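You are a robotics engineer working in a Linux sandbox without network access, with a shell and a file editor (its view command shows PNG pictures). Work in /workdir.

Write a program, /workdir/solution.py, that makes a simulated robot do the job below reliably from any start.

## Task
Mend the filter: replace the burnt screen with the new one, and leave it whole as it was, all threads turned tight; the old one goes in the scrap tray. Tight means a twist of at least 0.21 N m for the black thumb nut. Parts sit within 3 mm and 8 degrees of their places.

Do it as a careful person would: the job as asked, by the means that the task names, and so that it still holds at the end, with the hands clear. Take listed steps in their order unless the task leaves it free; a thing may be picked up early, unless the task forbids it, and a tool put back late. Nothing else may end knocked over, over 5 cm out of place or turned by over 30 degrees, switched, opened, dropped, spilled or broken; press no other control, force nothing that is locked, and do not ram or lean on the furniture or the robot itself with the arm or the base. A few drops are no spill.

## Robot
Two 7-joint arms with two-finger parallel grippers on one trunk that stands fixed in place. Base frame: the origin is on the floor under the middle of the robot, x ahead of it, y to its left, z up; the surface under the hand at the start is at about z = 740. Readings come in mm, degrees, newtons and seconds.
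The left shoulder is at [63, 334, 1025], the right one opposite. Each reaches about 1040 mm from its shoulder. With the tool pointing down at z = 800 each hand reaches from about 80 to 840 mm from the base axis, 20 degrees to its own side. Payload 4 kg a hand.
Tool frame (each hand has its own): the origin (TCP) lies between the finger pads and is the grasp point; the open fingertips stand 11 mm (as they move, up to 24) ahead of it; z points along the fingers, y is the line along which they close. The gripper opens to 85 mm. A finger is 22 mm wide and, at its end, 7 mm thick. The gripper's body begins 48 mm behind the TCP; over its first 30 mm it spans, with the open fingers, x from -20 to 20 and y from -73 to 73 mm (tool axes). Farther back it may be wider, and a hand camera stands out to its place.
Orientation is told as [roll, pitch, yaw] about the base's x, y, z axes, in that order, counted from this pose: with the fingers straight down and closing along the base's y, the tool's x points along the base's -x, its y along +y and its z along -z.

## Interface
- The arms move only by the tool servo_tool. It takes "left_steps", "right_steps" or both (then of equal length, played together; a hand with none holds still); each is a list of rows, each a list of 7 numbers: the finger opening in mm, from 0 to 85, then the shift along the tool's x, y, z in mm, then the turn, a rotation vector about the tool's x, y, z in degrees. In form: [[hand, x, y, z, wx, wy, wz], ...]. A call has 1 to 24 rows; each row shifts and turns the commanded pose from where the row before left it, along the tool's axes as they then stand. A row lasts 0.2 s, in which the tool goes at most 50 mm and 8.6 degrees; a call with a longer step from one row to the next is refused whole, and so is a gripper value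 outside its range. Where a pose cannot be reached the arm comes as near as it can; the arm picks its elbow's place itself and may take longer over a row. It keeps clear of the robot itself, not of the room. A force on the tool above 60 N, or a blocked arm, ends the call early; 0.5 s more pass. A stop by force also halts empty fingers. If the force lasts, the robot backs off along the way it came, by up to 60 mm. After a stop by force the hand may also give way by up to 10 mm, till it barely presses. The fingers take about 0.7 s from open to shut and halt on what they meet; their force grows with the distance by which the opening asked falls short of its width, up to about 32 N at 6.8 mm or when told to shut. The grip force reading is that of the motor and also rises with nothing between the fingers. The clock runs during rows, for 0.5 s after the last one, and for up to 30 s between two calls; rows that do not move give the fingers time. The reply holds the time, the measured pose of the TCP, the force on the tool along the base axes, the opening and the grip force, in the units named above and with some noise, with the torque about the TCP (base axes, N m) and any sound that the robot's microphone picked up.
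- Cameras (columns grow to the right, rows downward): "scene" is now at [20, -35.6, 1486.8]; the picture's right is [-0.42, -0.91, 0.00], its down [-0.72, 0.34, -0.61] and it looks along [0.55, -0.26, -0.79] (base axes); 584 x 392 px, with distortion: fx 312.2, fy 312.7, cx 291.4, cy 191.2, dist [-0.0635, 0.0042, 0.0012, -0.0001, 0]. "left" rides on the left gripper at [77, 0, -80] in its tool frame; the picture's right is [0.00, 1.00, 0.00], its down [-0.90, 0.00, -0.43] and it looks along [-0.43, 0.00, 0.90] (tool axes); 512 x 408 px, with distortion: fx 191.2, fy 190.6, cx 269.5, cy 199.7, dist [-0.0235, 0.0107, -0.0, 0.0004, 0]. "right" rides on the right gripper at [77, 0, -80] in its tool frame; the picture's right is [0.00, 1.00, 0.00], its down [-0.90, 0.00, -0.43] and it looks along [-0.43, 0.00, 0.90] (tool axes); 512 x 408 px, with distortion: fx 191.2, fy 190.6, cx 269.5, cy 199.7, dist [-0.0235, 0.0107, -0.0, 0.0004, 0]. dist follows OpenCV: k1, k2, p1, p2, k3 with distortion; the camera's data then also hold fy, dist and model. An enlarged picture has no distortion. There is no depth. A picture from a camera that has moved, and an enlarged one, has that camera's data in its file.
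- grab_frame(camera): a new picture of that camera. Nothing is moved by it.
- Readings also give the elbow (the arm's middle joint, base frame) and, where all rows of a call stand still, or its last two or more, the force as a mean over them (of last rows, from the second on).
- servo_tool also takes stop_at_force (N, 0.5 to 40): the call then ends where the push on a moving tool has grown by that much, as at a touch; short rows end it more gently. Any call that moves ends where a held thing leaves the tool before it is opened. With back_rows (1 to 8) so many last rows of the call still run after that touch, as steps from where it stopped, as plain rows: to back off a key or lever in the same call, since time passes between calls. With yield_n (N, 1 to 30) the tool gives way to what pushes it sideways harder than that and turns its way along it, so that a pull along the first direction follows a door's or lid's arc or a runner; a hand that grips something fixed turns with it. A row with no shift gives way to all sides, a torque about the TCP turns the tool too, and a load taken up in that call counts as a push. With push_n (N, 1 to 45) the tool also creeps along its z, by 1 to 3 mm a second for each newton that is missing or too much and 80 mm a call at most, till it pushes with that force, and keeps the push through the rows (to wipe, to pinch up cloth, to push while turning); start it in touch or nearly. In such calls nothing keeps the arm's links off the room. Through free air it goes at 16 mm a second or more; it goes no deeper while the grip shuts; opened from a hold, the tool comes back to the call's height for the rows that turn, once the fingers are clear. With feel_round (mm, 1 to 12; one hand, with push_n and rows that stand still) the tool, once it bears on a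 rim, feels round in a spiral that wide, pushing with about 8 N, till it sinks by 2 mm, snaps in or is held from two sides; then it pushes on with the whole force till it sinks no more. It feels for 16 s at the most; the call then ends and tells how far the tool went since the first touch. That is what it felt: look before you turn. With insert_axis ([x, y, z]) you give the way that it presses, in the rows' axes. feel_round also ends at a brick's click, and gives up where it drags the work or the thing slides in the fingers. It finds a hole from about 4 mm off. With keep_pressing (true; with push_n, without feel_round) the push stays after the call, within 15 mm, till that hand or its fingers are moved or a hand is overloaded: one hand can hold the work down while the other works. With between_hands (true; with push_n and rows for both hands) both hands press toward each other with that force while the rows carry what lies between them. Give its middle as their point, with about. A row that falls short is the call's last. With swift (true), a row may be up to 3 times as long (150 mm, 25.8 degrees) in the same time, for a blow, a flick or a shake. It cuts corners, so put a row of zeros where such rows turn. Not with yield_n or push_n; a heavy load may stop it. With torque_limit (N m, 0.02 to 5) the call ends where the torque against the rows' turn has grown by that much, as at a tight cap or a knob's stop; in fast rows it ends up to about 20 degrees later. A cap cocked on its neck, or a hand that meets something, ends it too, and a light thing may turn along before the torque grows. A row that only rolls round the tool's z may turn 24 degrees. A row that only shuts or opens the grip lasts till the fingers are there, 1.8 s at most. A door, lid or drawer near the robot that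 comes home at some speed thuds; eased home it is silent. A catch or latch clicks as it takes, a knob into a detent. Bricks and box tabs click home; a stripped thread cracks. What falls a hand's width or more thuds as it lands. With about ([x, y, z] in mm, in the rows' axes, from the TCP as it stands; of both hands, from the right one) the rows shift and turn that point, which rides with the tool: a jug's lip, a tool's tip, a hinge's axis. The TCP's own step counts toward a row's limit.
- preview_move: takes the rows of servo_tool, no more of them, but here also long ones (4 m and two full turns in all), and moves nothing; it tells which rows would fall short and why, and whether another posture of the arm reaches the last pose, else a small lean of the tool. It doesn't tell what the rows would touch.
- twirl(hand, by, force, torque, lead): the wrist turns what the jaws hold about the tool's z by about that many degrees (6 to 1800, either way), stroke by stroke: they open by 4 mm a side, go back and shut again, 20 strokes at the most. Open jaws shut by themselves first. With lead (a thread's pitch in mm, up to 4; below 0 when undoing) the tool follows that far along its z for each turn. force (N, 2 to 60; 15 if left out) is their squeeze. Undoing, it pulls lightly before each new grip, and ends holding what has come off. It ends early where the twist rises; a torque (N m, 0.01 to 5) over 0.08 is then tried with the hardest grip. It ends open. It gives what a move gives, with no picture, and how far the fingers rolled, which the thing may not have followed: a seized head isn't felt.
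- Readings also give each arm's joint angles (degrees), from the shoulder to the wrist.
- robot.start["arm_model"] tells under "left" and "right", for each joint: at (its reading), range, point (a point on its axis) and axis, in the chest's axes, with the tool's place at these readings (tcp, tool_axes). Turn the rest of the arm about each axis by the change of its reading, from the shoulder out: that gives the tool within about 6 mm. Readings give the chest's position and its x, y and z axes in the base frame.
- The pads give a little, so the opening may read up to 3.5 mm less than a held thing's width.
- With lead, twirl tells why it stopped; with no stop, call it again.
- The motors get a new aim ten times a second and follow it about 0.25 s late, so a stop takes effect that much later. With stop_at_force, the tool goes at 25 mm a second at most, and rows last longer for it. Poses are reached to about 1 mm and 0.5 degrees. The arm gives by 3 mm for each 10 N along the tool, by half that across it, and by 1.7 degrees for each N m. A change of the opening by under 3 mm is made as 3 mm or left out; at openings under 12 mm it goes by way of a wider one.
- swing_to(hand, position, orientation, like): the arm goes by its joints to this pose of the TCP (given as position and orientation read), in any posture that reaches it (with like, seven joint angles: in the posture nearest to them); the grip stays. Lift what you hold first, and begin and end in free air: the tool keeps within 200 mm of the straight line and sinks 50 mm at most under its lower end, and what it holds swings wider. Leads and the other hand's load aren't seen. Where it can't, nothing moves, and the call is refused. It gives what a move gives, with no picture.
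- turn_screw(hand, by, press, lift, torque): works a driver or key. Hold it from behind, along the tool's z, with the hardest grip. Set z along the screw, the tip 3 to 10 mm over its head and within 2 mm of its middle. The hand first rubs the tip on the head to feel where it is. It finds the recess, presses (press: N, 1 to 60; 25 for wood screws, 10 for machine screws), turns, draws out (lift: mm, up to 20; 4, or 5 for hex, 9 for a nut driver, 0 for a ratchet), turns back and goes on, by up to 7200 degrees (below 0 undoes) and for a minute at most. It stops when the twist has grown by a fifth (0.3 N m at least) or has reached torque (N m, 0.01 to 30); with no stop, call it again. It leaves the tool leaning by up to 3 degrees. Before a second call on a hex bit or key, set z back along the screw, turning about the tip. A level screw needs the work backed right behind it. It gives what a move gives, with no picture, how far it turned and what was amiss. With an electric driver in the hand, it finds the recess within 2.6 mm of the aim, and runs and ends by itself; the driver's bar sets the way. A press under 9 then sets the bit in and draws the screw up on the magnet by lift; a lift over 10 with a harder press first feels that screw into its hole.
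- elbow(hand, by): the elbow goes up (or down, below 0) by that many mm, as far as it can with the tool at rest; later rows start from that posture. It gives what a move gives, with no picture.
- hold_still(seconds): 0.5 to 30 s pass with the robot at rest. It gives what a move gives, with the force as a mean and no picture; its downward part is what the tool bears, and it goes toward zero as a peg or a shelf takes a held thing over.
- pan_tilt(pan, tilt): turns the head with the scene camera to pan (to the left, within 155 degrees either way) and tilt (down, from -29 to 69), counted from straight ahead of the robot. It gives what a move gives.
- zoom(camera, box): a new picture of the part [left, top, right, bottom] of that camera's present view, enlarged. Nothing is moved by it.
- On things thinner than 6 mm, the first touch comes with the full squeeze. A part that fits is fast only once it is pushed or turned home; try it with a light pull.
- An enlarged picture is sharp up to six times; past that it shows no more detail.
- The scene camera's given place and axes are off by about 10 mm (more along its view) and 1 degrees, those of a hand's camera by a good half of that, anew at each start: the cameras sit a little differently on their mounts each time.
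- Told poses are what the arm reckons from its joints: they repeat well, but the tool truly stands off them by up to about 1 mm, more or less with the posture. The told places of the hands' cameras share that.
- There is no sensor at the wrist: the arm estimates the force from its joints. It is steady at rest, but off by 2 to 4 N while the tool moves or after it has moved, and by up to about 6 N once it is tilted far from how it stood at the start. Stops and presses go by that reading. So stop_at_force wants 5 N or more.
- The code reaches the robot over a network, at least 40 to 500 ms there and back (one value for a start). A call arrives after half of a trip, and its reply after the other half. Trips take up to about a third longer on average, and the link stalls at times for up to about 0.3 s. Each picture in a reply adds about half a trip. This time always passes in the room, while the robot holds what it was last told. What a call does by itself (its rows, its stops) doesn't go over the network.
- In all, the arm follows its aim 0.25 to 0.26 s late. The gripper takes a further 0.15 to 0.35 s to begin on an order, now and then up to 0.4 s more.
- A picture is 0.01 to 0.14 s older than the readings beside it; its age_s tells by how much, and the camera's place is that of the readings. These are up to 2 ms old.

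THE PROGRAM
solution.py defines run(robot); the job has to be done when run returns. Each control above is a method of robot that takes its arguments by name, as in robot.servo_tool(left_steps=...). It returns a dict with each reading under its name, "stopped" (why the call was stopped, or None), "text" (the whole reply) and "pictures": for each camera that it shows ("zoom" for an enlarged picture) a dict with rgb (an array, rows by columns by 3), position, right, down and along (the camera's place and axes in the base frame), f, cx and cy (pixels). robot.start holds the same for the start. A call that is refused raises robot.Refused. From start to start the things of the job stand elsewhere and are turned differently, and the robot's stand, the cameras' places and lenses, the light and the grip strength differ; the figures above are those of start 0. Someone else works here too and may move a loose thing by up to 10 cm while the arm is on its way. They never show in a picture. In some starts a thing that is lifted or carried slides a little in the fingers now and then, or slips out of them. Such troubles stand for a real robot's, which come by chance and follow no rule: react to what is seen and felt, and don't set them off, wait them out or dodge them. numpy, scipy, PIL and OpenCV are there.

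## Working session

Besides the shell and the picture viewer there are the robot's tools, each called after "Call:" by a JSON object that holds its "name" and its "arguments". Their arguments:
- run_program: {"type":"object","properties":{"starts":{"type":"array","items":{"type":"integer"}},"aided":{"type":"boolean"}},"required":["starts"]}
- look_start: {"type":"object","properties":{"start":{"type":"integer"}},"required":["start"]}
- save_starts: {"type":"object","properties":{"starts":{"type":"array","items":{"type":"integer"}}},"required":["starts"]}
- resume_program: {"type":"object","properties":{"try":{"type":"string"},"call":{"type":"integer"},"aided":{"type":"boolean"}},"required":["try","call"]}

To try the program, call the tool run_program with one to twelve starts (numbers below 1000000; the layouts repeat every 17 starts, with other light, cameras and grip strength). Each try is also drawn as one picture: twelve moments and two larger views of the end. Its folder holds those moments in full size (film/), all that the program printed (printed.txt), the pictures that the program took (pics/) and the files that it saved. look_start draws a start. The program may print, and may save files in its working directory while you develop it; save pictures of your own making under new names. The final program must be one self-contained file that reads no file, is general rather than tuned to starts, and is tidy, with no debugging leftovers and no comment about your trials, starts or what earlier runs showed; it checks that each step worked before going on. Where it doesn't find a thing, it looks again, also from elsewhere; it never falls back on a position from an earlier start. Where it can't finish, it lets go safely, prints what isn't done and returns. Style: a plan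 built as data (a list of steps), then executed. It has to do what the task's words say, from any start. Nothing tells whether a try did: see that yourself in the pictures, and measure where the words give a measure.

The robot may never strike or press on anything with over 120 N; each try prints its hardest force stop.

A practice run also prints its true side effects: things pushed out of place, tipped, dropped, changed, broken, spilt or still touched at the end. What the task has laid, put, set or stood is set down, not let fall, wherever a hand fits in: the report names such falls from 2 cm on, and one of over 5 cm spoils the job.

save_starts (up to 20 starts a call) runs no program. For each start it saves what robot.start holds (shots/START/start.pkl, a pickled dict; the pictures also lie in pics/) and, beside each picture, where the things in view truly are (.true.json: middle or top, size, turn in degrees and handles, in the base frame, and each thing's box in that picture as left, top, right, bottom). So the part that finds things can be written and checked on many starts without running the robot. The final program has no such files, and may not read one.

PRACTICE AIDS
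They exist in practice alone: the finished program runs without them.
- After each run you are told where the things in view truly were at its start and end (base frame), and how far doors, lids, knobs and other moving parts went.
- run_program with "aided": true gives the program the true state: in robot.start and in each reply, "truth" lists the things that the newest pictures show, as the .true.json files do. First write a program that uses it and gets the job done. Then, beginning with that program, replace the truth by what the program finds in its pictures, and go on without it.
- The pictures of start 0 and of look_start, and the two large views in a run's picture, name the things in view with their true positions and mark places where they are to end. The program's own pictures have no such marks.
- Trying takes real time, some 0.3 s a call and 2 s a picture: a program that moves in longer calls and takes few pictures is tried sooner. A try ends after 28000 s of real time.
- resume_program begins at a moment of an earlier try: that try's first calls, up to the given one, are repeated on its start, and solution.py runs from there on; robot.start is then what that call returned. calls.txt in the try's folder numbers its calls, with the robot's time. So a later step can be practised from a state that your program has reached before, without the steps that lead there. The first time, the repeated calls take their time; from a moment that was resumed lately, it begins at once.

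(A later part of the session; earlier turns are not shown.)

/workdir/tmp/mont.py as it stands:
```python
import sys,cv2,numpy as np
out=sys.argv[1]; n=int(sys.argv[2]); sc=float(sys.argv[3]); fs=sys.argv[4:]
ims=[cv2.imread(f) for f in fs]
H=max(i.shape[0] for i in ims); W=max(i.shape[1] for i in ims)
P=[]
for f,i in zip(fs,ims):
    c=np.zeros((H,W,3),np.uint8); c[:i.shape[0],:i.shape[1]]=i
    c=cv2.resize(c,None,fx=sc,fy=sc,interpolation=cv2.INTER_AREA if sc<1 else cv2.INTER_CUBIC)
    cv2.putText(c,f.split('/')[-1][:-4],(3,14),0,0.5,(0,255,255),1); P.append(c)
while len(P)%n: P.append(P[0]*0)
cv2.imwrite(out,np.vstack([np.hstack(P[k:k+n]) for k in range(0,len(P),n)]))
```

Call:
{"name": "run_program", "arguments": {"starts": [0,2,3,9,12,7], "aided": true}}

```text
start 0: the program ran to its end; ended at 604 s after 165 calls; force stops 0; side effects: gf bell on the floor; picture: runs/006_start0/film.png
truly, at the start (base frame, mm): glue filter base middle [613.0, -213.0, 804.0], turned -125.0 degrees; new screen middle [501.0, -55.0, 766.0], turned -99.0 degrees; filter bell middle [613.0, -213.0, 815.0], turned -125.0 degrees; black thumb nut middle [613.0, -213.0, 862.0], turned -125.0 degrees; scrap tray top [479.0, -197.0, 745.0], turned -90.0 degrees; yellow port cap middle [440.0, -430.0, 749.0], turned -90.0 degrees; yellow port cap middle [385.0, -430.0, 749.0], turned -90.0 degrees; yellow port cap middle [440.0, -375.0, 749.0], turned -90.0 degrees; yellow port cap middle [385.0, -375.0, 749.0], turned -90.0 degrees; glue manifold middle [565.0, -405.0, 763.0], turned 180.0 degrees; tub middle [440.0, 170.0, 765.0], turned -90.0 degrees; scrap tray middle [479.0, -197.0, 756.0], turned -90.0 degrees; towel middle [656.0, 153.0, 758.0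], its own corners [[639.0, 156.0, 741.0], [630.0, 84.0, 743.0], [608.0, 94.0, 749.0], [676.0, 267.0, 741.0]], 24% lying open; test record slip middle [375.0, 440.0, 881.0], its own corners [[325.0, 474.0, 880.0], [325.0, 406.0, 881.0], [425.0, 406.0, 880.0], [425.0, 474.0, 880.0]], 100% lying open
truly, at the end (base frame, mm): glue filter base middle [632.0, -217.0, 804.0], turned -146.0 degrees; new screen middle [631.0, -218.0, 859.0], turned 50.0 degrees; screen retainer middle [500.0, -66.0, 746.0], turned -36.0 degrees; filter bell middle [196.0, -302.0, 24.0], turned -162.0 degrees; black thumb nut middle [707.0, -235.0, 756.0], turned -97.0 degrees; burnt screen middle [632.0, -217.0, 809.0], turned -143.0 degrees; scrap tray top [463.0, -196.0, 745.0], turned -78.0 degrees; scrap tray middle [463.0, -196.0, 756.0], turned -78.0 degrees; glue manifold middle [565.0, -405.0, 763.0], turned 180.0 degrees; rubber stamp middle [490.0, 455.0, 918.0], turned -90.0 degrees; test record slip middle [375.0, 440.0, 881.0], its own corners [[325.0, 474.0, 880.0], [325.0, 406.0, 881.0], [425.0, 406.0, 880.0], [425.0, 474.0, 880.0]], 100% lying open; yellow port cap middle [440.0, -375.0, 749.0], turned -90.0 degrees; yellow port cap middle [440.0, -430.0, 749.0], turned -90.0 degrees; yellow port cap middle [385.0, -375.0, 749.0], turned -90.0 degrees; stem guide block middle [590.0, 535.0, 895.0], turned -96.0 degrees; yellow port cap middle [385.0, -430.0, 749.0], turned -90.0 degrees
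.9, 0.3] M [-0.1, 0.26, 0.21] w 29.5 g 31.7 stop  j4 j7 49.6 -60.3 
      T nut [634.0, -35.0, 887.0] yaw 143.0 tilt 1 [877.0, 896.0] rel [ 0.1  0.3 15. ]
nut aim t 298.8 [612.0, -212.3, 901.8] [-0.1, -0.3, 135.1] F [-3.1, 2.1, 0.7] M [0.22, 0.2, -0.14] w 29.5 g 31.8 stop  j4 j7 73.7 -40.5 
      T nut [612.0, -212.0, 886.0] yaw 143.0 tilt 1 [877.0, 896.0] rel [-0.1 -0.2 15.8]
      T base [623.0, -220.0, 809.0] yaw -124.0 tilt 11 [740.0, 877.0] rel [13.7 -2.1 92.7]
nut in t 300.9 [614.2, -212.0, 877.5] [-0.2, -0.2, 135.2] F [-3.0, 2.4, 2.6] M [0.26, 0.42, 0.15] w 29.5 g 32.3 stop  j4 j7 75.2 -39.8 
      T nut [614.0, -212.0, 862.0] yaw 143.0 tilt 1 [853.0, 871.0] rel [-0.1  0.2 15.5]
real 566.7163908481598
['fingers rolled: 680.0', 'strokes: 5']
tw t 360.4 [631.0, -216.6, 881.8] [0.1, -0.3, -4.5] F [0.7, 1.2, 0.7] M [0.0, 0.27, 0.2] w 66.2 g 0.0 stop  j4 j7 71.6 -171.9 
      T nut [707.0, -235.0, 756.0] yaw -97.0 tilt 90 [739.0, 773.0] rel [-76.5 -12.6 126.2]
      T base [632.0, -217.0, 804.0] yaw -146.0 tilt 0 [741.0, 867.0] rel [-0.6 -0.5 77.8]
['fingers rolled: 710.0', 'strokes: 5']
tw t 420.5 [631.3, -217.8, 881.7] [0.0, -0.4, 5.1] F [-0.1, 1.2, -0.6] M [-0.05, 0.37, 0.05] w 43.9 g 0.1 stop  j4 j7 71.7 -164.1 
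      T nut [707.0, -235.0, 756.0] yaw -97.0 tilt 90 [739.0, 773.0] rel [-73.  -23.9 126.2]
      T base [632.0, -217.0, 804.0] yaw -146.0 tilt 0 [741.0, 867.0] rel [-0.2  0.7 77.7]
['fingers rolled: 720.0', 'strokes: 5']
tw t 480.8 [631.1, -218.2, 882.6] [-0.1, -0.2, 4.6] F [-0.6, -0.3, -0.4] M [0.25, 0.12, 0.06] w 43.9 g 0.0 stop  j4 j7 71.3 -164.9 
      T nut [707.0, -235.0, 756.0] yaw -97.0 tilt 90 [739.0, 773.0] rel [-73.9 -22.6 126.9]
      T base [632.0, -217.0, 804.0] yaw -146.0 tilt 0 [741.0, 867.0] rel [-0.7  1.3 78.6]
['fingers rolled: 720.0', 'strokes: 5']
tw t 541.4 [630.9, -218.2, 882.7] [0.2, -0.3, 4.4] F [-0.9, 0.3, 1.0] M [0.13, 0.1, 0.01] w 43.9 g 0.0 stop  j4 j7 71.5 -165.1 
      T nut [707.0, -235.0, 756.0] yaw -97.0 tilt 90 [739.0, 773.0] rel [-73.9 -23.  127. ]
      T base [632.0, -217.0, 804.0] yaw -146.0 tilt 0 [741.0, 867.0] rel [-0.8  0.8 78.7]
['fingers rolled: 720.0', 'strokes: 5']
tw t 602.7 [631.6, -218.1, 883.4] [0.1, -0.2, 4.2] F [0.1, 0.7, -0.6] M [0.01, 0.26, -0.03] w 43.9 g 0.2 stop  j4 j7 71.1 -165.4 
      T nut [707.0, -235.0, 756.0] yaw -97.0 tilt 90 [739.0, 773.0] rel [-73.5 -22.6 127.6]
      T base [632.0, -217.0, 804.0] yaw -146.0 tilt 0 [741.0, 867.0] rel [-0.2  0.9 79.4]
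real 1026.9861238002777

start 2: the program ran to its end; ended at 466 s after 164 calls; force stops 0; side effects: none; picture: runs/006_start2/film.png
truly, at the start (base frame, mm): glue filter base middle [473.0, -80.0, 804.0], turned -100.0 degrees; new screen middle [608.0, -38.0, 766.0], turned -98.0 degrees; filter bell middle [473.0, -80.0, 815.0], turned -100.0 degrees; black thumb nut middle [473.0, -80.0, 862.0], turned -100.0 degrees; scrap tray top [513.0, -237.0, 745.0], turned -76.0 degrees; yellow port cap middle [435.0, -375.0, 749.0], turned -90.0 degrees; yellow port cap middle [490.0, -375.0, 749.0], turned -90.0 degrees; scrap tray middle [513.0, -237.0, 756.0], turned -76.0 degrees; yellow port cap middle [435.0, -430.0, 749.0], turned -90.0 degrees; yellow port cap middle [490.0, -430.0, 749.0], turned -90.0 degrees; glue manifold middle [615.0, -405.0, 763.0], turned 180.0 degrees; tub middle [490.0, 170.0, 765.0], turned -90.0 degrees; test record slip middle [425.0, 440.0, 881.0], its own corners [[375.0, 474.0, 880.0], [375.0, 406.0, 881.0], [475.0, 406.0, 880.0], [475.0, 474.0, 880.0]], 100% lying open; rubber stamp middle [540.0, 455.0, 918.0], turned -90.0 degrees; towel middle [706.0, 154.0, 758.0], its own corners [[689.0, 156.0, 741.0], [680.0, 84.0, 743.0], [658.0, 94.0, 749.0], [726.0, 268.0, 741.0]], 24% lying open
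truly, at the end (base frame, mm): glue filter base middle [473.0, -80.0, 804.0], turned -100.0 degrees; new screen middle [473.0, -81.0, 809.0], turned -99.0 degrees; filter bell middle [473.0, -81.0, 815.0], turned -101.0 degrees; black thumb nut middle [473.0, -80.0, 862.0], turned 11.0 degrees; burnt screen middle [512.0, -238.0, 770.0], turned -102.0 degrees; scrap tray top [513.0, -237.0, 745.0], turned -76.0 degrees; scrap tray middle [513.0, -237.0, 756.0], turned -76.0 degrees; test record slip middle [425.0, 440.0, 881.0], its own corners [[375.0, 474.0, 880.0], [375.0, 406.0, 881.0], [475.0, 406.0, 880.0], [475.0, 474.0, 880.0]], 100% lying open; rubber stamp middle [540.0, 455.0, 918.0], turned -90.0 degrees; tub middle [490.0, 170.0, 765.0], turned -90.0 degrees; test record slip middle [429.0, 512.0, 881.0], its own corners [[379.0, 546.0, 880.0], [379.0, 478.0, 880.0], [479.0, 478.0, 880.0], [479.0, 546.0, 880.0]], 100% lying open; yellow port cap middle [490.0, -375.0, 749.0], turned -90.0 degrees; yellow port cap middle [435.0, -375.0, 749.0], turned -90.0 degrees; test record slip middle [425.0, 584.0, 881.0], its own corners [[375.0, 618.0, 880.0], [375.0, 550.0, 880.0], [475.0, 550.0, 880.0], [475.0, 618.0, 880.0]], 100% lying open; ink pad middle [535.0, 555.0, 886.0], turned -88.0 degrees; towel middle [706.0, 154.0, 758.0], its own corners [[689.0, 156.0, 741.0], [680.0, 84.0, 743.0], [658.0, 94.0, 749.0], [726.0, 268.0, 741.0]], 24% lying open
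truly, parts that move: bronze bush slides from 0 (shut) to 10 (open) mm: 0 at the start, 0 to 0 on the way, 0 at the end
stop  j4 j7 57.6 -3.0 
      T nut [686.0, -177.0, 769.0] yaw -147.0 tilt 0 [760.0, 778.0] rel [ 0.7  1.3 15.3]
nut high t 252.8 [686.1, -176.7, 902.5] [0.1, 0.0, 180.0] F [1.1, -1.0, -0.2] M [0.12, 0.02, 0.06] w 29.0 g 39.4 stop  j4 j7 49.2 -4.6 
      T nut [687.0, -178.0, 887.0] yaw -147.0 tilt 0 [878.0, 896.0] rel [ 0.9  1.3 15.5]
nut aim t 255.4 [473.5, -78.2, 901.5] [-0.1, 0.3, 179.8] F [2.7, -1.2, -1.6] M [0.3, 0.35, 0.02] w 29.0 g 39.9 stop  j4 j7 92.5 -18.2 
      T nut [475.0, -79.0, 886.0] yaw -147.0 tilt 0 [877.0, 895.0] rel [ 1.4  0.8 15.5]
      T base [473.0, -80.0, 804.0] yaw -100.0 tilt 0 [741.0, 867.0] rel [-1.   2.  97.5]
nut in t 256.9 [473.5, -79.3, 890.3] [0.0, 0.2, 179.8] F [1.6, -2.5, -0.3] M [0.38, 0.27, -0.01] w 29.0 g 39.5 stop stopped in row 1 (right hand): the force on the tool changed by as much as was asked; the  j4 j7 93.4 -17.8 
      T nut [475.0, -80.0, 875.0] yaw -147.0 tilt 0 [866.0, 884.0] rel [ 1.4  0.7 15.3]
real 493.0599100589752
['fingers rolled: 900.0', 'strokes: 6']
tw t 321.7 [472.7, -78.9, 886.7] [0.2, -0.1, -0.9] F [1.5, -3.6, 0.3] M [0.52, 0.06, 0.0] w 43.6 g 0.1 stop  j4 j7 94.6 -175.4 
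      T nut [473.0, -80.0, 867.0] yaw 33.0 tilt 0 [858.0, 876.0] rel [-0.3 -1.2 19.7]
      T base [473.0, -80.0, 804.0] yaw -100.0 tilt 0 [741.0, 867.0] rel [-0.2 -1.4 82.7]
['fingers rolled: 720.0', 'strokes: 5']
tw t 382.2 [474.1, -78.9, 883.8] [-0.4, 0.0, -0.8] F [1.4, -1.9, -1.0] M [0.29, 0.13, 0.02] w 44.6 g 0.1 stop  j4 j7 94.0 -176.0 
      T nut [473.0, -80.0, 864.0] yaw 33.0 tilt 0 [855.0, 873.0] rel [ 1.1 -1.  19.8]
      T base [473.0, -80.0, 804.0] yaw -100.0 tilt 0 [741.0, 867.0] rel [ 1.1 -0.6 79.8]
['fingers rolled: 710.0', 'strokes: 5']
tw t 442.1 [472.4, -79.2, 882.2] [0.5, 0.1, 9.1] F [2.1, -2.3, -0.1] M [0.36, 0.11, 0.02] w 44.6 g 0.0 stop  j4 j7 94.6 -173.2 
      T nut [473.0, -80.0, 862.0] yaw 43.0 tilt 0 [853.0, 871.0] rel [-0.5 -1.1 20.2]
      T base [473.0, -80.0, 804.0] yaw -100.0 tilt 0 [741.0, 867.0] rel [-0.6 -1.6 78.2]
['fingers rolled: 21.0', 'strokes: 2', 'stopped: the twist at the wrist rose to the torque asked for']
tw t 465.3 [472.8, -78.9, 882.2] [-0.1, -0.3, 157.7] F [0.3, -3.6, -0.6] M [0.56, -0.04, 0.17] w 44.6 g 0.0 stop the twist at the wrist rose to the torque asked for j4 j7 93.3 -48.3 
      T nut [473.0, -80.0, 862.0] yaw 11.0 tilt 0 [853.0, 871.0] rel [ 0.7  1.  20.2]
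      T base [473.0, -80.0, 804.0] yaw -100.0 tilt 0 [741.0, 867.0] rel [ 1.   1.1 78.2]
real 929.0707409381866

start 3: the program ran to its end; ended at 475 s after 163 calls; force stops 0; side effects: none; picture: runs/006_start3/film.png
truly, at the start (base frame, mm): glue filter base middle [557.0, -119.0, 804.0], turned -137.0 degrees; new screen middle [472.0, 20.0, 766.0], turned -95.0 degrees; filter bell middle [557.0, -119.0, 815.0], turned -137.0 degrees; black thumb nut middle [557.0, -119.0, 862.0], turned -137.0 degrees; scrap tray top [402.0, -197.0, 745.0], turned -79.0 degrees; tub middle [390.0, 220.0, 765.0], turned -90.0 degrees; glue manifold middle [515.0, -355.0, 763.0], turned 180.0 degrees; towel middle [606.0, 203.0, 758.0], its own corners [[589.0, 206.0, 741.0], [580.0, 134.0, 743.0], [558.0, 144.0, 749.0], [626.0, 317.0, 741.0]], 24% lying open; yellow port cap middle [390.0, -380.0, 749.0], turned -90.0 degrees; yellow port cap middle [390.0, -325.0, 749.0], turned -90.0 degrees; yellow port cap middle [335.0, -380.0, 749.0], turned -90.0 degrees; yellow port cap middle [335.0, -325.0, 749.0], turned -90.0 degrees; scrap tray middle [402.0, -197.0, 756.0], turned -79.0 degrees; leaflet middle [797.0, -18.0, 873.0], turned -89.0 degrees; rubber stamp middle [440.0, 505.0, 918.0], turned -90.0 degrees; test record slip middle [325.0, 490.0, 881.0], its own corners [[275.0, 524.0, 880.0], [275.0, 456.0, 881.0], [375.0, 456.0, 880.0], [375.0, 524.0, 880.0]], 100% lying open
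truly, at the end (base frame, mm): glue filter base middle [557.0, -119.0, 804.0], turned -137.0 degrees; new screen middle [556.0, -120.0, 809.0], turned -95.0 degrees; filter bell middle [556.0, -119.0, 815.0], turned -138.0 degrees; black thumb nut middle [557.0, -119.0, 862.0], turned 151.0 degrees; burnt screen middle [401.0, -198.0, 770.0], turned -136.0 degrees; scrap tray top [402.0, -197.0, 745.0], turned -79.0 degrees; scrap tray middle [402.0, -197.0, 756.0], turned -79.0 degrees; leaflet middle [797.0, -18.0, 873.0], turned -89.0 degrees; glue manifold middle [515.0, -355.0, 763.0], turned 180.0 degrees; rubber stamp middle [440.0, 505.0, 918.0], turned -90.0 degrees; test record slip middle [325.0, 490.0, 881.0], its own corners [[275.0, 524.0, 880.0], [275.0, 456.0, 881.0], [375.0, 456.0, 880.0], [375.0, 524.0, 880.0]], 100% lying open; yellow port cap middle [390.0, -325.0, 749.0], turned -90.0 degrees; yellow port cap middle [335.0, -325.0, 749.0], turned -90.0 degrees; test record slip middle [329.0, 562.0, 881.0], its own corners [[279.0, 596.0, 880.0], [279.0, 528.0, 880.0], [379.0, 528.0, 880.0], [379.0, 596.0, 880.0]], 100% lying open; yellow port cap middle [390.0, -380.0, 749.0], turned -90.0 degrees; towel middle [606.0, 203.0, 758.0], its own corners [[589.0, 206.0, 741.0], [580.0, 134.0, 743.0], [558.0, 144.0, 749.0], [626.0, 317.0, 741.0]], 24% lying open
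truly, parts that move: bronze bush slides from 0 (shut) to 10 (open) mm: 0 at the start, 0 to 0 on the way, 0 at the end
.9, -35.4, 764.9] [-0.3, -0.2, 179.9] F [-0.5, -0.3, -1.3] M [0.09, -0.09, -0.12] w 30.1 g 36.4 stop  j4 j7 113.7 -31.3 
      T nut [346.0, -36.0, 750.0] yaw 177.0 tilt 3 [741.0, 760.0] rel [ 0.2  0.7 14.9]
nut lift t 275.9 [346.0, -34.7, 785.5] [0.2, 0.3, 179.9] F [0.9, -1.0, -1.7] M [0.29, 0.1, 0.01] w 30.1 g 36.6 stop  j4 j7 113.1 -33.1 
      T nut [346.0, -36.0, 771.0] yaw 177.0 tilt 3 [761.0, 781.0] rel [-0.1  1.2 14.5]
nut high t 277.6 [346.4, -35.5, 902.0] [0.0, 0.0, 179.9] F [-0.8, -0.1, -2.0] M [0.04, -0.15, -0.09] w 30.1 g 37.1 stop  j4 j7 106.3 -37.4 
      T nut [346.0, -36.0, 887.0] yaw 177.0 tilt 3 [878.0, 897.0] rel [-0.4  0.5 15. ]
nut aim t 280.5 [556.9, -117.4, 901.2] [-0.1, 0.0, -179.8] F [-1.7, 0.1, -1.8] M [-0.05, -0.13, -0.02] w 30.1 g 37.0 stop  j4 j7 79.4 -13.6 
      T nut [557.0, -119.0, 887.0] yaw 177.0 tilt 3 [877.0, 896.0] rel [ 0.1  1.6 14.2]
      T base [557.0, -119.0, 804.0] yaw -137.0 tilt 0 [741.0, 867.0] rel [ 0.1  1.8 97.2]
nut in t 282.5 [557.0, -118.1, 883.8] [-0.3, 0.0, -179.6] F [-1.1, 0.8, 1.0] M [0.06, -0.1, 0.07] w 29.5 g 36.4 stop stopped in row 1 (right hand): the force on the tool changed by as much as was asked; the  j4 j7 81.0 -12.9 
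      T nut [557.0, -119.0, 869.0] yaw 177.0 tilt 0 [860.0, 878.0] rel [-0.   1.  14.8]
real 520.2418034076691
['fingers rolled: 890.0', 'strokes: 6']
tw t 347.0 [555.7, -118.4, 880.0] [0.6, 0.2, 10.2] F [-0.4, 0.3, -0.4] M [0.09, 0.09, -0.06] w 44.5 g 0.1 stop  j4 j7 82.0 -167.3 
      T nut [557.0, -119.0, 866.0] yaw 6.0 tilt 0 [857.0, 875.0] rel [-1.2 -1.  14. ]
      T base [557.0, -119.0, 804.0] yaw -137.0 tilt 0 [741.0, 867.0] rel [-1.4 -1.6 76. ]
['fingers rolled: 720.0', 'strokes: 5']
tw t 407.8 [556.2, -118.0, 877.4] [-0.3, -0.2, 10.0] F [-0.1, -1.4, -1.4] M [0.32, -0.04, -0.09] w 44.5 g 0.0 stop  j4 j7 82.3 -168.8 
      T nut [557.0, -119.0, 864.0] yaw 5.0 tilt 0 [855.0, 873.0] rel [-0.6 -1.1 13.4]
      T base [557.0, -119.0, 804.0] yaw -137.0 tilt 0 [741.0, 867.0] rel [-0.4 -0.7 73.4]
['fingers rolled: 553.0', 'strokes: 6', 'stopped: the twist at the wrist rose to the torque asked for']
tw t 473.3 [556.1, -118.1, 877.2] [0.3, 0.2, 160.7] F [-0.3, -1.3, -1.4] M [0.16, -0.09, -0.04] w 44.5 g 0.1 stop the twist at the wrist rose to the torque asked for j4 j7 81.1 -39.9 
      T nut [557.0, -119.0, 862.0] yaw 151.0 tilt 0 [853.0, 871.0] rel [ 1.1  0.5 15.2]
      T base [557.0, -119.0, 804.0] yaw -137.0 tilt 0 [741.0, 867.0] rel [ 0.9  0.2 73.2]
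real 906.213933467865

start 9: the program ran to its end; ended at 288 s after 161 calls; force stops 0; side effects: gf bell on the floor; picture: runs/006_start9/film.png
truly, at the start (base frame, mm): glue filter base middle [671.0, -53.0, 804.0], turned -121.0 degrees; new screen middle [545.0, 31.0, 766.0], turned -71.0 degrees; filter bell middle [671.0, -53.0, 815.0], turned -121.0 degrees; black thumb nut middle [671.0, -53.0, 862.0], turned -121.0 degrees; scrap tray top [521.0, -160.0, 745.0], turned -111.0 degrees; yellow port cap middle [490.0, -325.0, 749.0], turned -90.0 degrees; scrap tray middle [521.0, -160.0, 756.0], turned -111.0 degrees; yellow port cap middle [435.0, -325.0, 749.0], turned -90.0 degrees; yellow port cap middle [490.0, -380.0, 749.0], turned -90.0 degrees; yellow port cap middle [435.0, -380.0, 749.0], turned -90.0 degrees; glue manifold middle [615.0, -355.0, 763.0], turned 180.0 degrees; tub middle [490.0, 220.0, 765.0], turned -90.0 degrees; test record slip middle [425.0, 490.0, 881.0], its own corners [[375.0, 524.0, 880.0], [375.0, 456.0, 881.0], [475.0, 456.0, 880.0], [475.0, 524.0, 880.0]], 100% lying open; towel middle [706.0, 203.0, 758.0], its own corners [[689.0, 206.0, 741.0], [680.0, 134.0, 743.0], [658.0, 144.0, 749.0], [726.0, 317.0, 741.0]], 24% lying open; rubber stamp middle [540.0, 505.0, 918.0], turned -90.0 degrees
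truly, at the end (base frame, mm): glue filter base middle [674.0, -52.0, 804.0], turned -120.0 degrees; new screen middle [674.0, -51.0, 859.0], turned 89.0 degrees; screen retainer middle [622.0, -28.0, 746.0], turned -117.0 degrees; filter bell middle [945.0, 516.0, 23.0], turned -158.0 degrees; black thumb nut middle [594.0, -148.0, 750.0], turned 173.0 degrees; burnt screen middle [673.0, -52.0, 809.0], turned -142.0 degrees; scrap tray top [519.0, -161.0, 745.0], turned -110.0 degrees; leaflet middle [889.0, -64.0, 873.0], turned -89.0 degrees; scrap tray middle [519.0, -161.0, 756.0], turned -110.0 degrees; test record slip middle [425.0, 490.0, 881.0], its own corners [[375.0, 524.0, 880.0], [375.0, 456.0, 881.0], [475.0, 456.0, 880.0], [475.0, 524.0, 880.0]], 100% lying open; rubber stamp middle [540.0, 505.0, 918.0], turned -90.0 degrees; towel middle [706.0, 203.0, 758.0], its own corners [[689.0, 206.0, 741.0], [680.0, 134.0, 743.0], [658.0, 144.0, 749.0], [726.0, 317.0, 741.0]], 24% lying open; test record slip middle [429.0, 562.0, 881.0], its own corners [[379.0, 596.0, 880.0], [379.0, 528.0, 880.0], [479.0, 528.0, 880.0], [479.0, 596.0, 880.0]], 100% lying open; glue manifold middle [615.0, -355.0, 763.0], turned 180.0 degrees; yellow port cap middle [490.0, -325.0, 749.0], turned -90.0 degrees; tub middle [490.0, 220.0, 765.0], turned -90.0 degrees
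7   7.  126.6]
bell in t 248.1 [670.6, -50.0, 905.2] [-0.6, -0.2, -180.0] F [-3.3, 1.5, -1.0] M [-0.13, -0.02, 0.03] w 45.9 g 42.0 stop stopped in row 2 (right hand): the force on the tool changed by as much as was asked; the  j4 j7 37.1 -22.2 
      T bell [669.0, -50.0, 884.0] yaw -123.0 tilt 16 [839.0, 929.0] rel [-1.5  0.2 21.2]
      T bell [303.0, 270.0, 24.0] yaw -158.0 tilt 90 [-6.0, 53.0] rel [-371.  -322.7  879.2]
      T base [672.0, -53.0, 804.0] yaw -121.0 tilt 0 [741.0, 867.0] rel [  0.7   0.3 100.5]
      T nut [685.0, -231.0, 750.0] yaw -169.0 tilt 0 [741.0, 759.0] rel [  1.2   1.2 180.4]
      T nut [685.0, -231.0, 750.0] yaw -169.0 tilt 0 [741.0, 759.0] rel [-0.1 -1.4 59.5]
nut grip t 258.1 [685.2, -231.5, 765.2] [0.0, 0.0, 180.0] F [0.8, -1.2, 0.1] M [-0.1, 0.06, 0.15] w 29.6 g 43.1 stop  j4 j7 61.4 -6.0 
      T nut [685.0, -232.0, 750.0] yaw -169.0 tilt 3 [740.0, 760.0] rel [-0.2  0.5 15.2]
nut lift t 259.1 [684.3, -230.9, 785.0] [0.1, 0.0, -180.0] F [1.3, 0.8, -0.3] M [-0.44, 0.05, 0.28] w 29.6 g 42.8 stop  j4 j7 61.1 -6.1 
      T nut [684.0, -231.0, 770.0] yaw -169.0 tilt 3 [760.0, 780.0] rel [-0.3  0.1 15. ]
nut high t 260.5 [684.7, -230.9, 902.0] [0.1, -0.1, 180.0] F [1.3, -0.4, -2.4] M [0.1, 0.34, 0.17] w 29.6 g 43.4 stop  j4 j7 53.0 -6.7 
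      T nut [685.0, -231.0, 887.0] yaw -169.0 tilt 3 [877.0, 897.0] rel [ 0.3  0.1 15. ]
nut aim t 262.9 [676.1, -59.4, 912.5] [0.1, 0.9, 179.6] F [0.2, -10.5, 11.7] M [0.15, 0.19, 0.12] w 29.6 g 43.1 stop  j4 j7 37.5 -22.5 
      T nut [676.0, -60.0, 897.0] yaw -170.0 tilt 4 [887.0, 907.0] rel [-0.3  0.6 15.5]
      T base [672.0, -40.0, 813.0] yaw -122.0 tilt 11 [737.0, 890.0] rel [ -5.8 -19.5  99.4]
nut in t 264.3 [677.9, -63.4, 912.2] [0.3, 1.3, 179.3] F [0.6, -7.8, 0.4] M [-0.06, 0.36, 0.04] w 29.6 g 42.8 stop stopped in row 1 (right hand): the force on the tool changed by as much as was asked; the  j4 j7 38.1 -22.5 
      T nut [678.0, -64.0, 897.0] yaw -170.0 tilt 4 [887.0, 907.0] rel [-0.2  0.5 15.2]
real 529.0571937561035
['heard: thud', 'fingers rolled: 140.0', 'strokes: 2', 'stopped: the grip shut on nothing']
tw t 286.8 [678.1, -56.0, 909.3] [1.0, 1.5, -140.3] F [1.6, -1.5, 0.4] M [0.13, 0.02, 0.29] w 0.0 g 34.8 stop the grip shut on nothing j4 j7 38.6 14.9 [('heard', 'thud')]
      T nut [594.0, -148.0, 750.0] yaw 173.0 tilt 0 [741.0, 759.0] rel [-127.6   14.3  156.3]
      T base [674.0, -52.0, 804.0] yaw -120.0 tilt 0 [741.0, 867.0] rel [ -3.4  -7.5 105.1]
real 562.1875057220459

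start 12: the program ran to its end; ended at 522 s after 163 calls; force stops 0; side effects: none; picture: runs/006_start12/film.png
truly, at the start (base frame, mm): glue filter base middle [729.0, -156.0, 804.0], turned -77.0 degrees; new screen middle [707.0, -37.0, 766.0], turned -106.0 degrees; filter bell middle [729.0, -156.0, 815.0], turned -77.0 degrees; black thumb nut middle [729.0, -156.0, 862.0], turned -77.0 degrees; scrap tray top [578.0, -223.0, 745.0], turned -84.0 degrees; tub middle [590.0, 170.0, 765.0], turned -90.0 degrees; yellow port cap middle [535.0, -375.0, 749.0], turned -90.0 degrees; test record slip middle [525.0, 440.0, 881.0], its own corners [[475.0, 474.0, 880.0], [475.0, 406.0, 881.0], [575.0, 406.0, 880.0], [575.0, 474.0, 880.0]], 100% lying open; yellow port cap middle [535.0, -430.0, 749.0], turned -90.0 degrees; yellow port cap middle [590.0, -375.0, 749.0], turned -90.0 degrees; yellow port cap middle [590.0, -430.0, 749.0], turned -90.0 degrees; scrap tray middle [578.0, -223.0, 756.0], turned -84.0 degrees; rubber stamp middle [640.0, 455.0, 918.0], turned -90.0 degrees
truly, at the end (base frame, mm): glue filter base middle [729.0, -156.0, 804.0], turned -77.0 degrees; new screen middle [729.0, -155.0, 809.0], turned -105.0 degrees; filter bell middle [730.0, -155.0, 815.0], turned -77.0 degrees; black thumb nut middle [729.0, -156.0, 862.0], turned 119.0 degrees; burnt screen middle [579.0, -221.0, 770.0], turned -76.0 degrees; scrap tray top [578.0, -223.0, 745.0], turned -84.0 degrees; scrap tray middle [578.0, -223.0, 756.0], turned -84.0 degrees; glue manifold middle [715.0, -405.0, 763.0], turned 180.0 degrees; test record slip middle [525.0, 440.0, 881.0], its own corners [[475.0, 474.0, 880.0], [475.0, 406.0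, 881.0], [575.0, 406.0, 880.0], [575.0, 474.0, 880.0]], 100% lying open; yellow port cap middle [590.0, -375.0, 749.0], turned -90.0 degrees; test record slip middle [529.0, 512.0, 881.0], its own corners [[479.0, 546.0, 880.0], [479.0, 478.0, 880.0], [579.0, 478.0, 880.0], [579.0, 546.0, 880.0]], 100% lying open; yellow port cap middle [535.0, -375.0, 749.0], turned -90.0 degrees; yellow port cap middle [590.0, -430.0, 749.0], turned -90.0 degrees; rubber stamp middle [640.0, 455.0, 918.0], turned -90.0 degrees; towel middle [806.0, 153.0, 758.0], its own corners [[789.0, 156.0, 741.0], [780.0, 84.0, 743.0], [758.0, 94.0, 749.0], [826.0, 267.0, 741.0]], 24% lying open; yellow port cap middle [535.0, -430.0, 749.0], turned -90.0 degrees
0.2]
nut grip t 316.9 [543.6, -33.8, 764.8] [0.0, 0.0, 90.0] F [0.5, -0.7, 0.1] M [0.1, -0.01, 0.2] w 29.4 g 35.9 stop  j4 j7 80.0 -109.4 
      T nut [544.0, -35.0, 750.0] yaw 145.0 tilt 3 [740.0, 760.0] rel [ 1.2 -0.4 14.8]
nut lift t 318.5 [544.4, -34.6, 784.9] [-0.1, 0.0, 90.0] F [0.5, 0.0, 0.5] M [0.02, 0.08, 0.11] w 29.4 g 36.0 stop  j4 j7 79.5 -109.7 
      T nut [544.0, -35.0, 770.0] yaw 145.0 tilt 3 [760.0, 780.0] rel [ 0.4  0.4 14.9]
nut high t 320.2 [543.4, -33.5, 902.3] [0.0, 0.1, 90.0] F [-0.2, -0.4, -0.5] M [0.12, 0.0, 0.01] w 29.4 g 35.6 stop  j4 j7 72.7 -112.0 
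      T nut [543.0, -34.0, 888.0] yaw 145.0 tilt 3 [878.0, 898.0] rel [ 0.5  0.4 14.3]
nut aim t 323.6 [729.7, -156.1, 901.0] [0.0, 0.0, 90.0] F [-0.7, 0.8, -0.2] M [-0.13, 0.02, 0.12] w 29.4 g 35.9 stop  j4 j7 26.7 -100.1 
      T nut [730.0, -157.0, 887.0] yaw 145.0 tilt 3 [877.0, 897.0] rel [ 0.9 -0.3 14. ]
      T base [729.0, -156.0, 804.0] yaw -77.0 tilt 0 [741.0, 867.0] rel [-0.1  0.7 97. ]
nut in t 326.2 [728.8, -155.1, 883.3] [-0.2, -0.1, 90.1] F [-0.4, 0.5, 2.1] M [-0.01, -0.04, 0.26] w 29.1 g 35.2 stop stopped in row 1 (right hand): the force on the tool changed by as much as was asked; the  j4 j7 30.8 -99.6 
      T nut [729.0, -156.0, 869.0] yaw 145.0 tilt 0 [860.0, 878.0] rel [ 0.9 -0.1 14.3]
real 605.5597755908966
['fingers rolled: 780.0', 'strokes: 5']
tw t 389.7 [729.0, -156.6, 880.6] [0.0, 0.0, 29.6] F [2.1, -0.7, 0.2] M [0.19, 0.34, 0.16] w 44.0 g 0.0 stop  j4 j7 30.6 -158.4 
      T nut [729.0, -156.0, 867.0] yaw 85.0 tilt 0 [858.0, 876.0] rel [-0.3  0.5 13.6]
      T base [729.0, -156.0, 804.0] yaw -77.0 tilt 0 [741.0, 867.0] rel [-0.3  0.5 76.6]
['fingers rolled: 720.0', 'strokes: 5']
tw t 450.9 [728.7, -156.0, 878.9] [-0.7, -0.4, 29.3] F [-0.3, -1.3, 0.3] M [0.14, 0.02, 0.13] w 44.3 g 0.0 stop  j4 j7 32.8 -158.6 
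      T nut [729.0, -156.0, 864.0] yaw 85.0 tilt 0 [855.0, 873.0] rel [-0.2  0.  14.9]
      T base [729.0, -156.0, 804.0] yaw -77.0 tilt 0 [741.0, 867.0] rel [ 0.3  0.8 74.9]
['fingers rolled: 681.0', 'strokes: 6', 'stopped: the twist at the wrist rose to the torque asked for']
tw t 520.3 [729.0, -156.7, 877.0] [0.1, 1.1, 123.7] F [0.6, 0.0, -1.2] M [0.01, 0.0, 0.05] w 44.3 g 0.0 stop the twist at the wrist rose to the torque asked for j4 j7 31.6 -68.5 
      T nut [729.0, -156.0, 862.0] yaw 119.0 tilt 0 [853.0, 871.0] rel [-0.9 -0.4 15. ]
      T base [729.0, -156.0, 804.0] yaw -77.0 tilt 0 [741.0, 867.0] rel [-2.  -0.5 73. ]
real 1008.2980675697327

start 7: the program ran to its end; ended at 455 s after 163 calls; force stops 0; side effects: none; picture: runs/006_start7/film.png
truly, at the start (base frame, mm): glue filter base middle [677.0, -272.0, 804.0], turned -64.0 degrees; new screen middle [596.0, -64.0, 766.0], turned -70.0 degrees; filter bell middle [677.0, -272.0, 815.0], turned -64.0 degrees; black thumb nut middle [677.0, -272.0, 862.0], turned -64.0 degrees; scrap tray top [525.0, -279.0, 745.0], turned -89.0 degrees; yellow port cap middle [485.0, -425.0, 749.0], turned -90.0 degrees; tub middle [540.0, 120.0, 765.0], turned -90.0 degrees; yellow port cap middle [485.0, -480.0, 749.0], turned -90.0 degrees; yellow port cap middle [540.0, -425.0, 749.0], turned -90.0 degrees; yellow port cap middle [540.0, -480.0, 749.0], turned -90.0 degrees; scrap tray middle [525.0, -279.0, 756.0], turned -89.0 degrees; rubber stamp middle [590.0, 405.0, 918.0], turned -90.0 degrees; towel middle [756.0, 103.0, 758.0], its own corners [[739.0, 106.0, 741.0], [730.0, 34.0, 743.0], [708.0, 44.0, 749.0], [776.0, 217.0, 741.0]], 24% lying open; test record slip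 middle [475.0, 390.0, 881.0], its own corners [[425.0, 424.0, 880.0], [425.0, 356.0, 881.0], [525.0, 356.0, 880.0], [525.0, 424.0, 880.0]], 100% lying open; glue manifold middle [665.0, -455.0, 763.0], turned 180.0 degrees
truly, at the end (base frame, mm): glue filter base middle [677.0, -272.0, 804.0], turned -64.0 degrees; new screen middle [677.0, -271.0, 809.0], turned -62.0 degrees; filter bell middle [677.0, -272.0, 815.0], turned -64.0 degrees; black thumb nut middle [677.0, -272.0, 862.0], turned -135.0 degrees; burnt screen middle [524.0, -280.0, 770.0], turned -65.0 degrees; scrap tray top [525.0, -279.0, 745.0], turned -89.0 degrees; scrap tray middle [525.0, -279.0, 756.0], turned -89.0 degrees; glue manifold middle [665.0, -455.0, 763.0], turned 180.0 degrees; yellow port cap middle [540.0, -425.0, 749.0], turned -90.0 degrees; test record slip middle [475.0, 390.0, 881.0], its own corners [[425.0, 424.0, 880.0], [425.0, 356.0, 881.0], [525.0, 356.0, 880.0], [525.0, 424.0, 880.0]], 100% lying open; test record slip middle [479.0, 462.0, 881.0], its own corners [[429.0, 496.0, 880.0], [429.0, 428.0, 880.0], [529.0, 428.0, 880.0], [529.0, 496.0, 880.0]], 100% lying open; yellow port cap middle [485.0, -425.0, 749.0], turned -90.0 degrees; yellow port cap middle [540.0, -480.0, 749.0], turned -90.0 degrees; rubber stamp middle [590.0, 405.0, 918.0], turned -90.0 degrees; yellow port cap middle [485.0, -480.0, 749.0], turned -90.0 degrees; ink pad middle [585.0, 505.0, 886.0], turned -88.0 degrees
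truly, parts that move: bronze bush slides from 0 (shut) to 10 (open) mm: 0 at the start, 0 to 0 on the way, 0 at the end
 t 255.8 [495.0, -131.0, 764.8] [0.1, -0.1, 180.0] F [1.7, 0.6, 1.8] M [-0.07, 0.2, 0.05] w 29.9 g 39.8 stop  j4 j7 99.8 -15.3 
      T nut [495.0, -131.0, 750.0] yaw -114.0 tilt 1 [741.0, 760.0] rel [ 0.  -0.  14.8]
nut lift t 256.8 [494.6, -131.4, 785.3] [-0.3, 0.1, 180.0] F [-0.2, 0.8, -0.3] M [-0.12, 0.0, -0.02] w 29.9 g 40.2 stop  j4 j7 99.8 -15.4 
      T nut [494.0, -131.0, 770.0] yaw -114.0 tilt 2 [761.0, 780.0] rel [-0.6 -0.3 15.3]
nut high t 258.4 [496.0, -130.3, 902.9] [0.0, 0.0, 179.9] F [0.7, 0.9, 0.6] M [-0.05, 0.1, -0.17] w 29.9 g 39.4 stop  j4 j7 92.7 -18.3 
      T nut [496.0, -130.0, 888.0] yaw -114.0 tilt 1 [879.0, 897.0] rel [-0.  -0.3 14.9]
nut aim t 261.1 [677.1, -271.4, 900.9] [0.0, 0.0, 180.0] F [-0.1, 0.6, 2.9] M [-0.23, 0.01, 0.02] w 29.9 g 39.3 stop  j4 j7 57.8 0.3 
      T nut [677.0, -271.0, 886.0] yaw -114.0 tilt 1 [877.0, 896.0] rel [-0.1 -0.4 14.9]
      T base [677.0, -272.0, 804.0] yaw -64.0 tilt 0 [741.0, 867.0] rel [-0.1  0.6 96.9]
nut in t 263.1 [677.0, -271.9, 884.3] [0.1, 0.0, 180.0] F [0.2, 0.2, 2.7] M [-0.22, -0.03, 0.21] w 29.5 g 39.7 stop stopped in row 1 (right hand): the force on the tool changed by as much as was asked; the  j4 j7 59.2 0.4 
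      T nut [677.0, -272.0, 869.0] yaw -114.0 tilt 0 [860.0, 878.0] rel [ 0.   0.1 15.3]
real 505.62535071372986
['fingers rolled: 900.0', 'strokes: 6']
tw t 327.8 [677.3, -272.1, 881.3] [0.8, -0.3, 0.0] F [0.3, 0.8, 3.3] M [-0.27, 0.09, -0.04] w 44.3 g 0.1 stop  j4 j7 60.8 -166.4 
      T nut [677.0, -272.0, 866.0] yaw 66.0 tilt 0 [857.0, 875.0] rel [ 0.4 -0.1 15.3]
      T base [677.0, -272.0, 804.0] yaw -64.0 tilt 0 [741.0, 867.0] rel [ 0.7 -1.  77.3]
['fingers rolled: 710.0', 'strokes: 5']
tw t 388.2 [676.7, -271.9, 879.8] [-0.5, -0.6, 10.1] F [-1.3, 1.4, 2.5] M [-0.22, -0.18, -0.01] w 44.3 g 0.1 stop  j4 j7 61.5 -157.8 
      T nut [677.0, -272.0, 864.0] yaw 75.0 tilt 0 [855.0, 873.0] rel [-0.1 -0.  15.8]
      T base [677.0, -272.0, 804.0] yaw -64.0 tilt 0 [741.0, 867.0] rel [ 0.5  0.5 75.8]
['fingers rolled: 552.0', 'strokes: 6', 'stopped: the twist at the wrist rose to the torque asked for']
tw t 454.2 [676.9, -271.7, 878.2] [0.8, 0.6, 160.9] F [-1.1, 0.6, 3.7] M [-0.04, -0.3, 0.02] w 44.3 g 0.0 stop the twist at the wrist rose to the torque asked for j4 j7 60.0 -23.3 
      T nut [677.0, -272.0, 862.0] yaw -135.0 tilt 0 [853.0, 871.0] rel [ 0.   0.  16.2]
      T base [677.0, -272.0, 804.0] yaw -64.0 tilt 0 [741.0, 867.0] rel [-0.6 -0.8 74.2]
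real 888.4315111637115
```

```bash
cd /workdir; ls runs; grep real runs/006*/printed.txt
```

```text
002_start6
003_start6
004_start6
005_start1
005_start6
006_start0
006_start12
006_start2
006_start3
006_start7
006_start9
runs/006_start0/printed.txt:real 423.2134459018707
runs/006_start0/printed.txt:real 566.7163908481598
runs/006_start0/printed.txt:real 1026.9861238002777
runs/006_start12/printed.txt:real 454.92389464378357
runs/006_start12/printed.txt:real 605.5597755908966
runs/006_start12/printed.txt:real 1008.2980675697327
runs/006_start2/printed.txt:real 378.2501175403595
runs/006_start2/printed.txt:real 493.0599100589752
runs/006_start2/printed.txt:real 929.0707409381866
runs/006_start3/printed.txt:real 399.3671700954437
runs/006_start3/printed.txt:real 520.2418034076691
runs/006_start3/printed.txt:real 906.213933467865
runs/006_start7/printed.txt:real 384.9290988445282
runs/006_start7/printed.txt:real 505.62535071372986
runs/006_start7/printed.txt:real 888.4315111637115
runs/006_start9/printed.txt:real 407.38896012306213
runs/006_start9/printed.txt:real 529.0571937561035
runs/006_start9/printed.txt:real 562.1875057220459
```

```bash
cd /workdir; for s in 0 9; do echo == $s; grep -n "" runs/006_start$s/printed.txt | sed -n '/nut down/,/^.*real/p' | sed 's/ M \[[^]]*\]//; s/stopped in row/row/; s/(right hand): the force on the tool changed by as much as was asked; the//' | cut -c1-170 | grep -v "T base\|T old.*tilt 0.*784.0, 834" | tail -32; done
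```

```text
== 0
29:nut down t 144.7 [634.2, -34.8, 767.5] [0.1, 0.1, 135.1] F [-1.6, 0.9, -0.6] w 29.5 g 31.3 stop row 1   j4 j7 57.8 -56.0 
30:      T nut [634.0, -35.0, 750.0] yaw 143.0 tilt 0 [741.0, 759.0] rel [-0.4  0.  67. ]
32:bell t 158.9 [613.2, -213.5, 837.5] [0.0, 0.1, 135.1] F [-0.2, 0.2, 1.9] w 46.4 g 31.8 stop  j4 j7 78.2 -37.2 
33:      T bell [612.0, -213.0, 816.0] yaw -125.0 tilt 0 [778.0, 853.0] rel [-1.2  0.5 21.5]
34:bell up t 161.6 [613.3, -213.6, 933.0] [0.0, 0.1, 135.1] F [-0.8, 0.6, -0.1] w 46.4 g 30.8 stop  j4 j7 70.9 -40.5 
35:      T bell [613.0, -213.0, 911.0] yaw -125.0 tilt 0 [873.0, 948.0] rel [-0.7 -0.2 22. ]
36:      T ring [613.0, -213.0, 840.0] yaw -125.0 tilt 0 [834.0, 845.0] rel [-0.8 -0.2 93. ]
38:bell carried t 164.8 [394.6, -83.6, 938.0] [0.0, 0.0, 135.1] F [-0.1, 0.3, -0.5] w 46.4 g 31.5 stop  j4 j7 102.7 -65.0 
39:      T bell [394.0, -84.0, 916.0] yaw -125.0 tilt 0 [879.0, 954.0] rel [-0.1  0.7 22. ]
40:      T bell [395.0, -85.0, 789.0] yaw -125.0 tilt 0 [751.0, 826.0] rel [-0.2  0.1 21.6]
41:bell down t 168.3 [395.4, -84.8, 800.0] [0.0, 0.1, 135.1] F [-0.4, 0.0, 1.3] w 46.4 g 31.8 stop row 1   j4 j7 112.1 -54.7 
42:      T bell [395.0, -85.0, 778.0] yaw -125.0 tilt 0 [741.0, 816.0] rel [ 0.1  0.1 72.5]
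44:ring t 180.1 [613.0, -213.3, 856.3] [-0.2, -0.2, 134.8] F [2.1, 2.3, 1.6] w 32.4 g 31.8 stop  j4 j7 77.1 -38.7 
45:      T ring [613.0, -213.0, 839.0] yaw -124.0 tilt 0 [834.0, 845.0] rel [-0.2 -0.2 17.3]
46:ring up t 182.0 [612.5, -213.9, 896.3] [0.3, 0.1, 134.8] F [-0.3, 0.1, 0.7] w 0.0 g 25.2 stop row 3 (right hand): the held thing left the tool; the commanded pose is n
47:      T ring [613.0, -212.0, 840.0] yaw -123.0 tilt 0 [834.0, 845.0] rel [-1.1 -2.  56.3]
48:      T ring [613.0, -212.0, 840.0] yaw -123.0 tilt 0 [834.0, 845.0] rel [-1.1 -2.  56.3]
50:ring carried t 184.8 [394.7, -280.6, 902.1] [-0.1, 0.1, 134.9] F [0.7, 1.4, 0.2] w 0.0 g 26.4 stop  j4 j7 119.6 -38.2 
51:      T ring [613.0, -212.0, 840.0] yaw -123.0 tilt 0 [834.0, 845.0] rel [ 105.4 -202.9   62.6]
52:      T ring [613.0, -212.0, 840.0] yaw -123.0 tilt 0 [834.0, 845.0] rel [ 106.1 -202.7  -66.3]
53:ring down t 188.2 [395.3, -280.0, 765.5] [0.1, -0.2, 135.0] F [-1.1, 1.0, 2.0] w 0.0 g 25.9 stop row 1   j4 j7 127.2 -20.0 
54:      T ring [613.0, -212.0, 840.0] yaw -123.0 tilt 0 [834.0, 845.0] rel [ 108.1 -200.9  -23.1]
56:old t 201.1 [613.1, -213.0, 830.8] [-0.4, 0.0, 135.3] F [0.3, -0.5, 0.4] w 31.7 g 31.4 stop  j4 j7 78.8 -37.2 
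58:old up t 203.8 [613.2, -212.6, 921.7] [-0.1, 0.2, 134.8] F [-0.7, -0.3, -0.9] w 31.7 g 31.6 stop  j4 j7 72.1 -41.2 
60:      T ring [613.0, -212.0, 930.0] yaw -124.0 tilt 0 [925.0, 936.0] rel [-0.5 -0.3 -8.3]
62:old carried t 206.5 [478.6, -197.3, 925.6] [0.4, -0.1, 135.2] F [-0.9, 0.1, -1.3] w 31.7 g 31.4 stop  j4 j7 99.0 -44.9 
65:old down t 209.9 [478.7, -196.8, 787.7] [-0.1, 0.1, 134.9] F [-0.2, 0.7, -0.7] w 31.7 g 31.0 stop  j4 j7 108.0 -36.1 
67:real 423.2134459018707
== 9
29:nut down t 138.7 [685.9, -230.3, 764.8] [0.0, 0.0, 179.8] F [-0.9, 0.2, 0.2] w 29.2 g 42.9 stop row 1   j4 j7 61.3 -2.6 
30:      T nut [685.0, -231.0, 750.0] yaw -169.0 tilt 0 [741.0, 759.0] rel [-0.2  0.2 64.6]
32:bell t 149.4 [671.0, -52.3, 837.0] [-0.3, 0.1, -179.6] F [-0.6, 0.3, -0.1] w 46.2 g 42.9 stop  j4 j7 45.0 -19.5 
33:      T bell [671.0, -52.0, 815.0] yaw -121.0 tilt 0 [778.0, 853.0] rel [-0.  -0.2 22. ]
34:bell up t 151.6 [671.2, -52.3, 933.3] [0.2, 0.0, 179.9] F [2.6, 0.2, -1.6] w 46.2 g 42.0 stop  j4 j7 33.1 -21.3 
35:      T bell [671.0, -53.0, 912.0] yaw -122.0 tilt 1 [874.0, 950.0] rel [-0.2  0.6 21.3]
36:      T ring [671.0, -53.0, 840.0] yaw -121.0 tilt 0 [834.0, 845.0] rel [-0.2  0.4 93.3]
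38:bell carried t 154.0 [444.2, -30.4, 937.5] [0.2, 0.1, 179.9] F [1.2, -0.8, -2.4] w 46.2 g 42.5 stop  j4 j7 87.8 -32.4 
39:      T bell [444.0, -30.0, 916.0] yaw -122.0 tilt 1 [879.0, 954.0] rel [-0.2 -0.5 21.5]
40:      T bell [445.0, -29.0, 789.0] yaw -122.0 tilt 0 [752.0, 827.0] rel [ 0.2 -0.3 22. ]
41:bell down t 157.1 [445.2, -29.6, 800.0] [-0.3, -0.2, 179.9] F [-0.8, 0.2, 0.2] w 46.2 g 42.3 stop row 1   j4 j7 96.8 -29.7 
42:      T bell [445.0, -29.0, 778.0] yaw -122.0 tilt 0 [741.0, 816.0] rel [-0.6 -1.2 72.5]
44:ring t 167.0 [671.2, -52.5, 855.6] [0.0, 0.3, 179.9] F [1.5, 0.6, -0.8] w 32.3 g 42.9 stop  j4 j7 43.6 -20.6 
45:      T ring [671.0, -53.0, 840.0] yaw -121.0 tilt 0 [834.0, 845.0] rel [-0.3  0.5 15.6]
46:ring up t 168.4 [670.7, -53.8, 897.0] [-0.1, -0.1, 180.0] F [1.1, 1.1, -1.1] w 32.3 g 42.2 stop  j4 j7 38.8 -20.9 
47:      T ring [670.0, -54.0, 881.0] yaw -121.0 tilt 0 [875.0, 886.0] rel [-0.7  0.2 16. ]
48:      T ring [670.0, -54.0, 881.0] yaw -121.0 tilt 0 [875.0, 886.0] rel [-0.7  0.2 16. ]
50:ring carried t 170.2 [534.9, -49.3, 901.6] [0.0, 0.0, 180.0] F [1.7, 0.4, -1.2] w 32.3 g 42.7 stop  j4 j7 76.5 -24.5 
51:      T ring [534.0, -50.0, 886.0] yaw -121.0 tilt 0 [880.0, 891.0] rel [-0.9  0.7 15.6]
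52:      T ring [535.0, -50.0, 759.0] yaw -121.0 tilt 0 [753.0, 765.0] rel [-0.5  0.1 16.2]
53:ring down t 173.4 [535.4, -50.4, 764.6] [-0.1, -0.1, 180.0] F [0.8, 0.2, -1.0] w 32.3 g 42.7 stop row 1   j4 j7 83.5 -22.9 
54:      T ring [535.0, -50.0, 746.0] yaw -122.0 tilt 0 [741.0, 752.0] rel [ 0.9  0.2 68.5]
56:old t 184.1 [671.2, -53.2, 829.6] [0.2, -0.1, -180.0] F [0.9, 1.3, -0.3] w 29.9 g 43.1 stop  j4 j7 44.7 -20.5 
58:old up t 186.2 [671.6, -53.1, 906.2] [-0.3, 0.1, -180.0] F [0.5, 0.5, -1.9] w 0.0 g 33.8 stop row 6 (right hand): the held thing left the tool; the commanded pose is n
60:      T ring [535.0, -50.0, 746.0] yaw -122.0 tilt 0 [741.0, 752.0] rel [-136.9   -2.3  160. ]
62:old carried t 188.6 [520.8, -160.6, 925.6] [-0.4, 0.2, -180.0] F [0.1, -0.3, -0.6] w 0.0 g 35.3 stop  j4 j7 88.6 -15.0 
65:old down t 191.4 [521.0, -160.1, 786.7] [-0.1, 0.3, -180.0] F [0.6, -0.3, -0.6] w 0.0 g 35.1 stop  j4 j7 97.0 -13.7 
67:real 407.38896012306213
```

```bash
cd /workdir; R=runs/006_start2;S=runs/006_start12; python3 tmp/mont.py tmp/m.png 5 0.8 $R/{bell_held1,ring_on,ring_held1,ring_laid,old_on,old_held1,old_laid,rod,new_see,new_aim,new_done,ring_aim,bell_aim,bell_done,nut_aim}.png;  python3 tmp/mont.py tmp/m2.png 5 0.8 $S/{survey,ring_on,ring_held1,ring_laid,old_on,old_held1,old_laid,rod,new_see,new_aim,new_done,ring_aim,bell_aim,bell_done,nut_aim}.png; grep -c MOVED runs/006*/printed.txt
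```

```text
runs/006_start0/printed.txt:0
runs/006_start12/printed.txt:0
runs/006_start2/printed.txt:0
runs/006_start3/printed.txt:0
runs/006_start7/printed.txt:0
runs/006_start9/printed.txt:0
```

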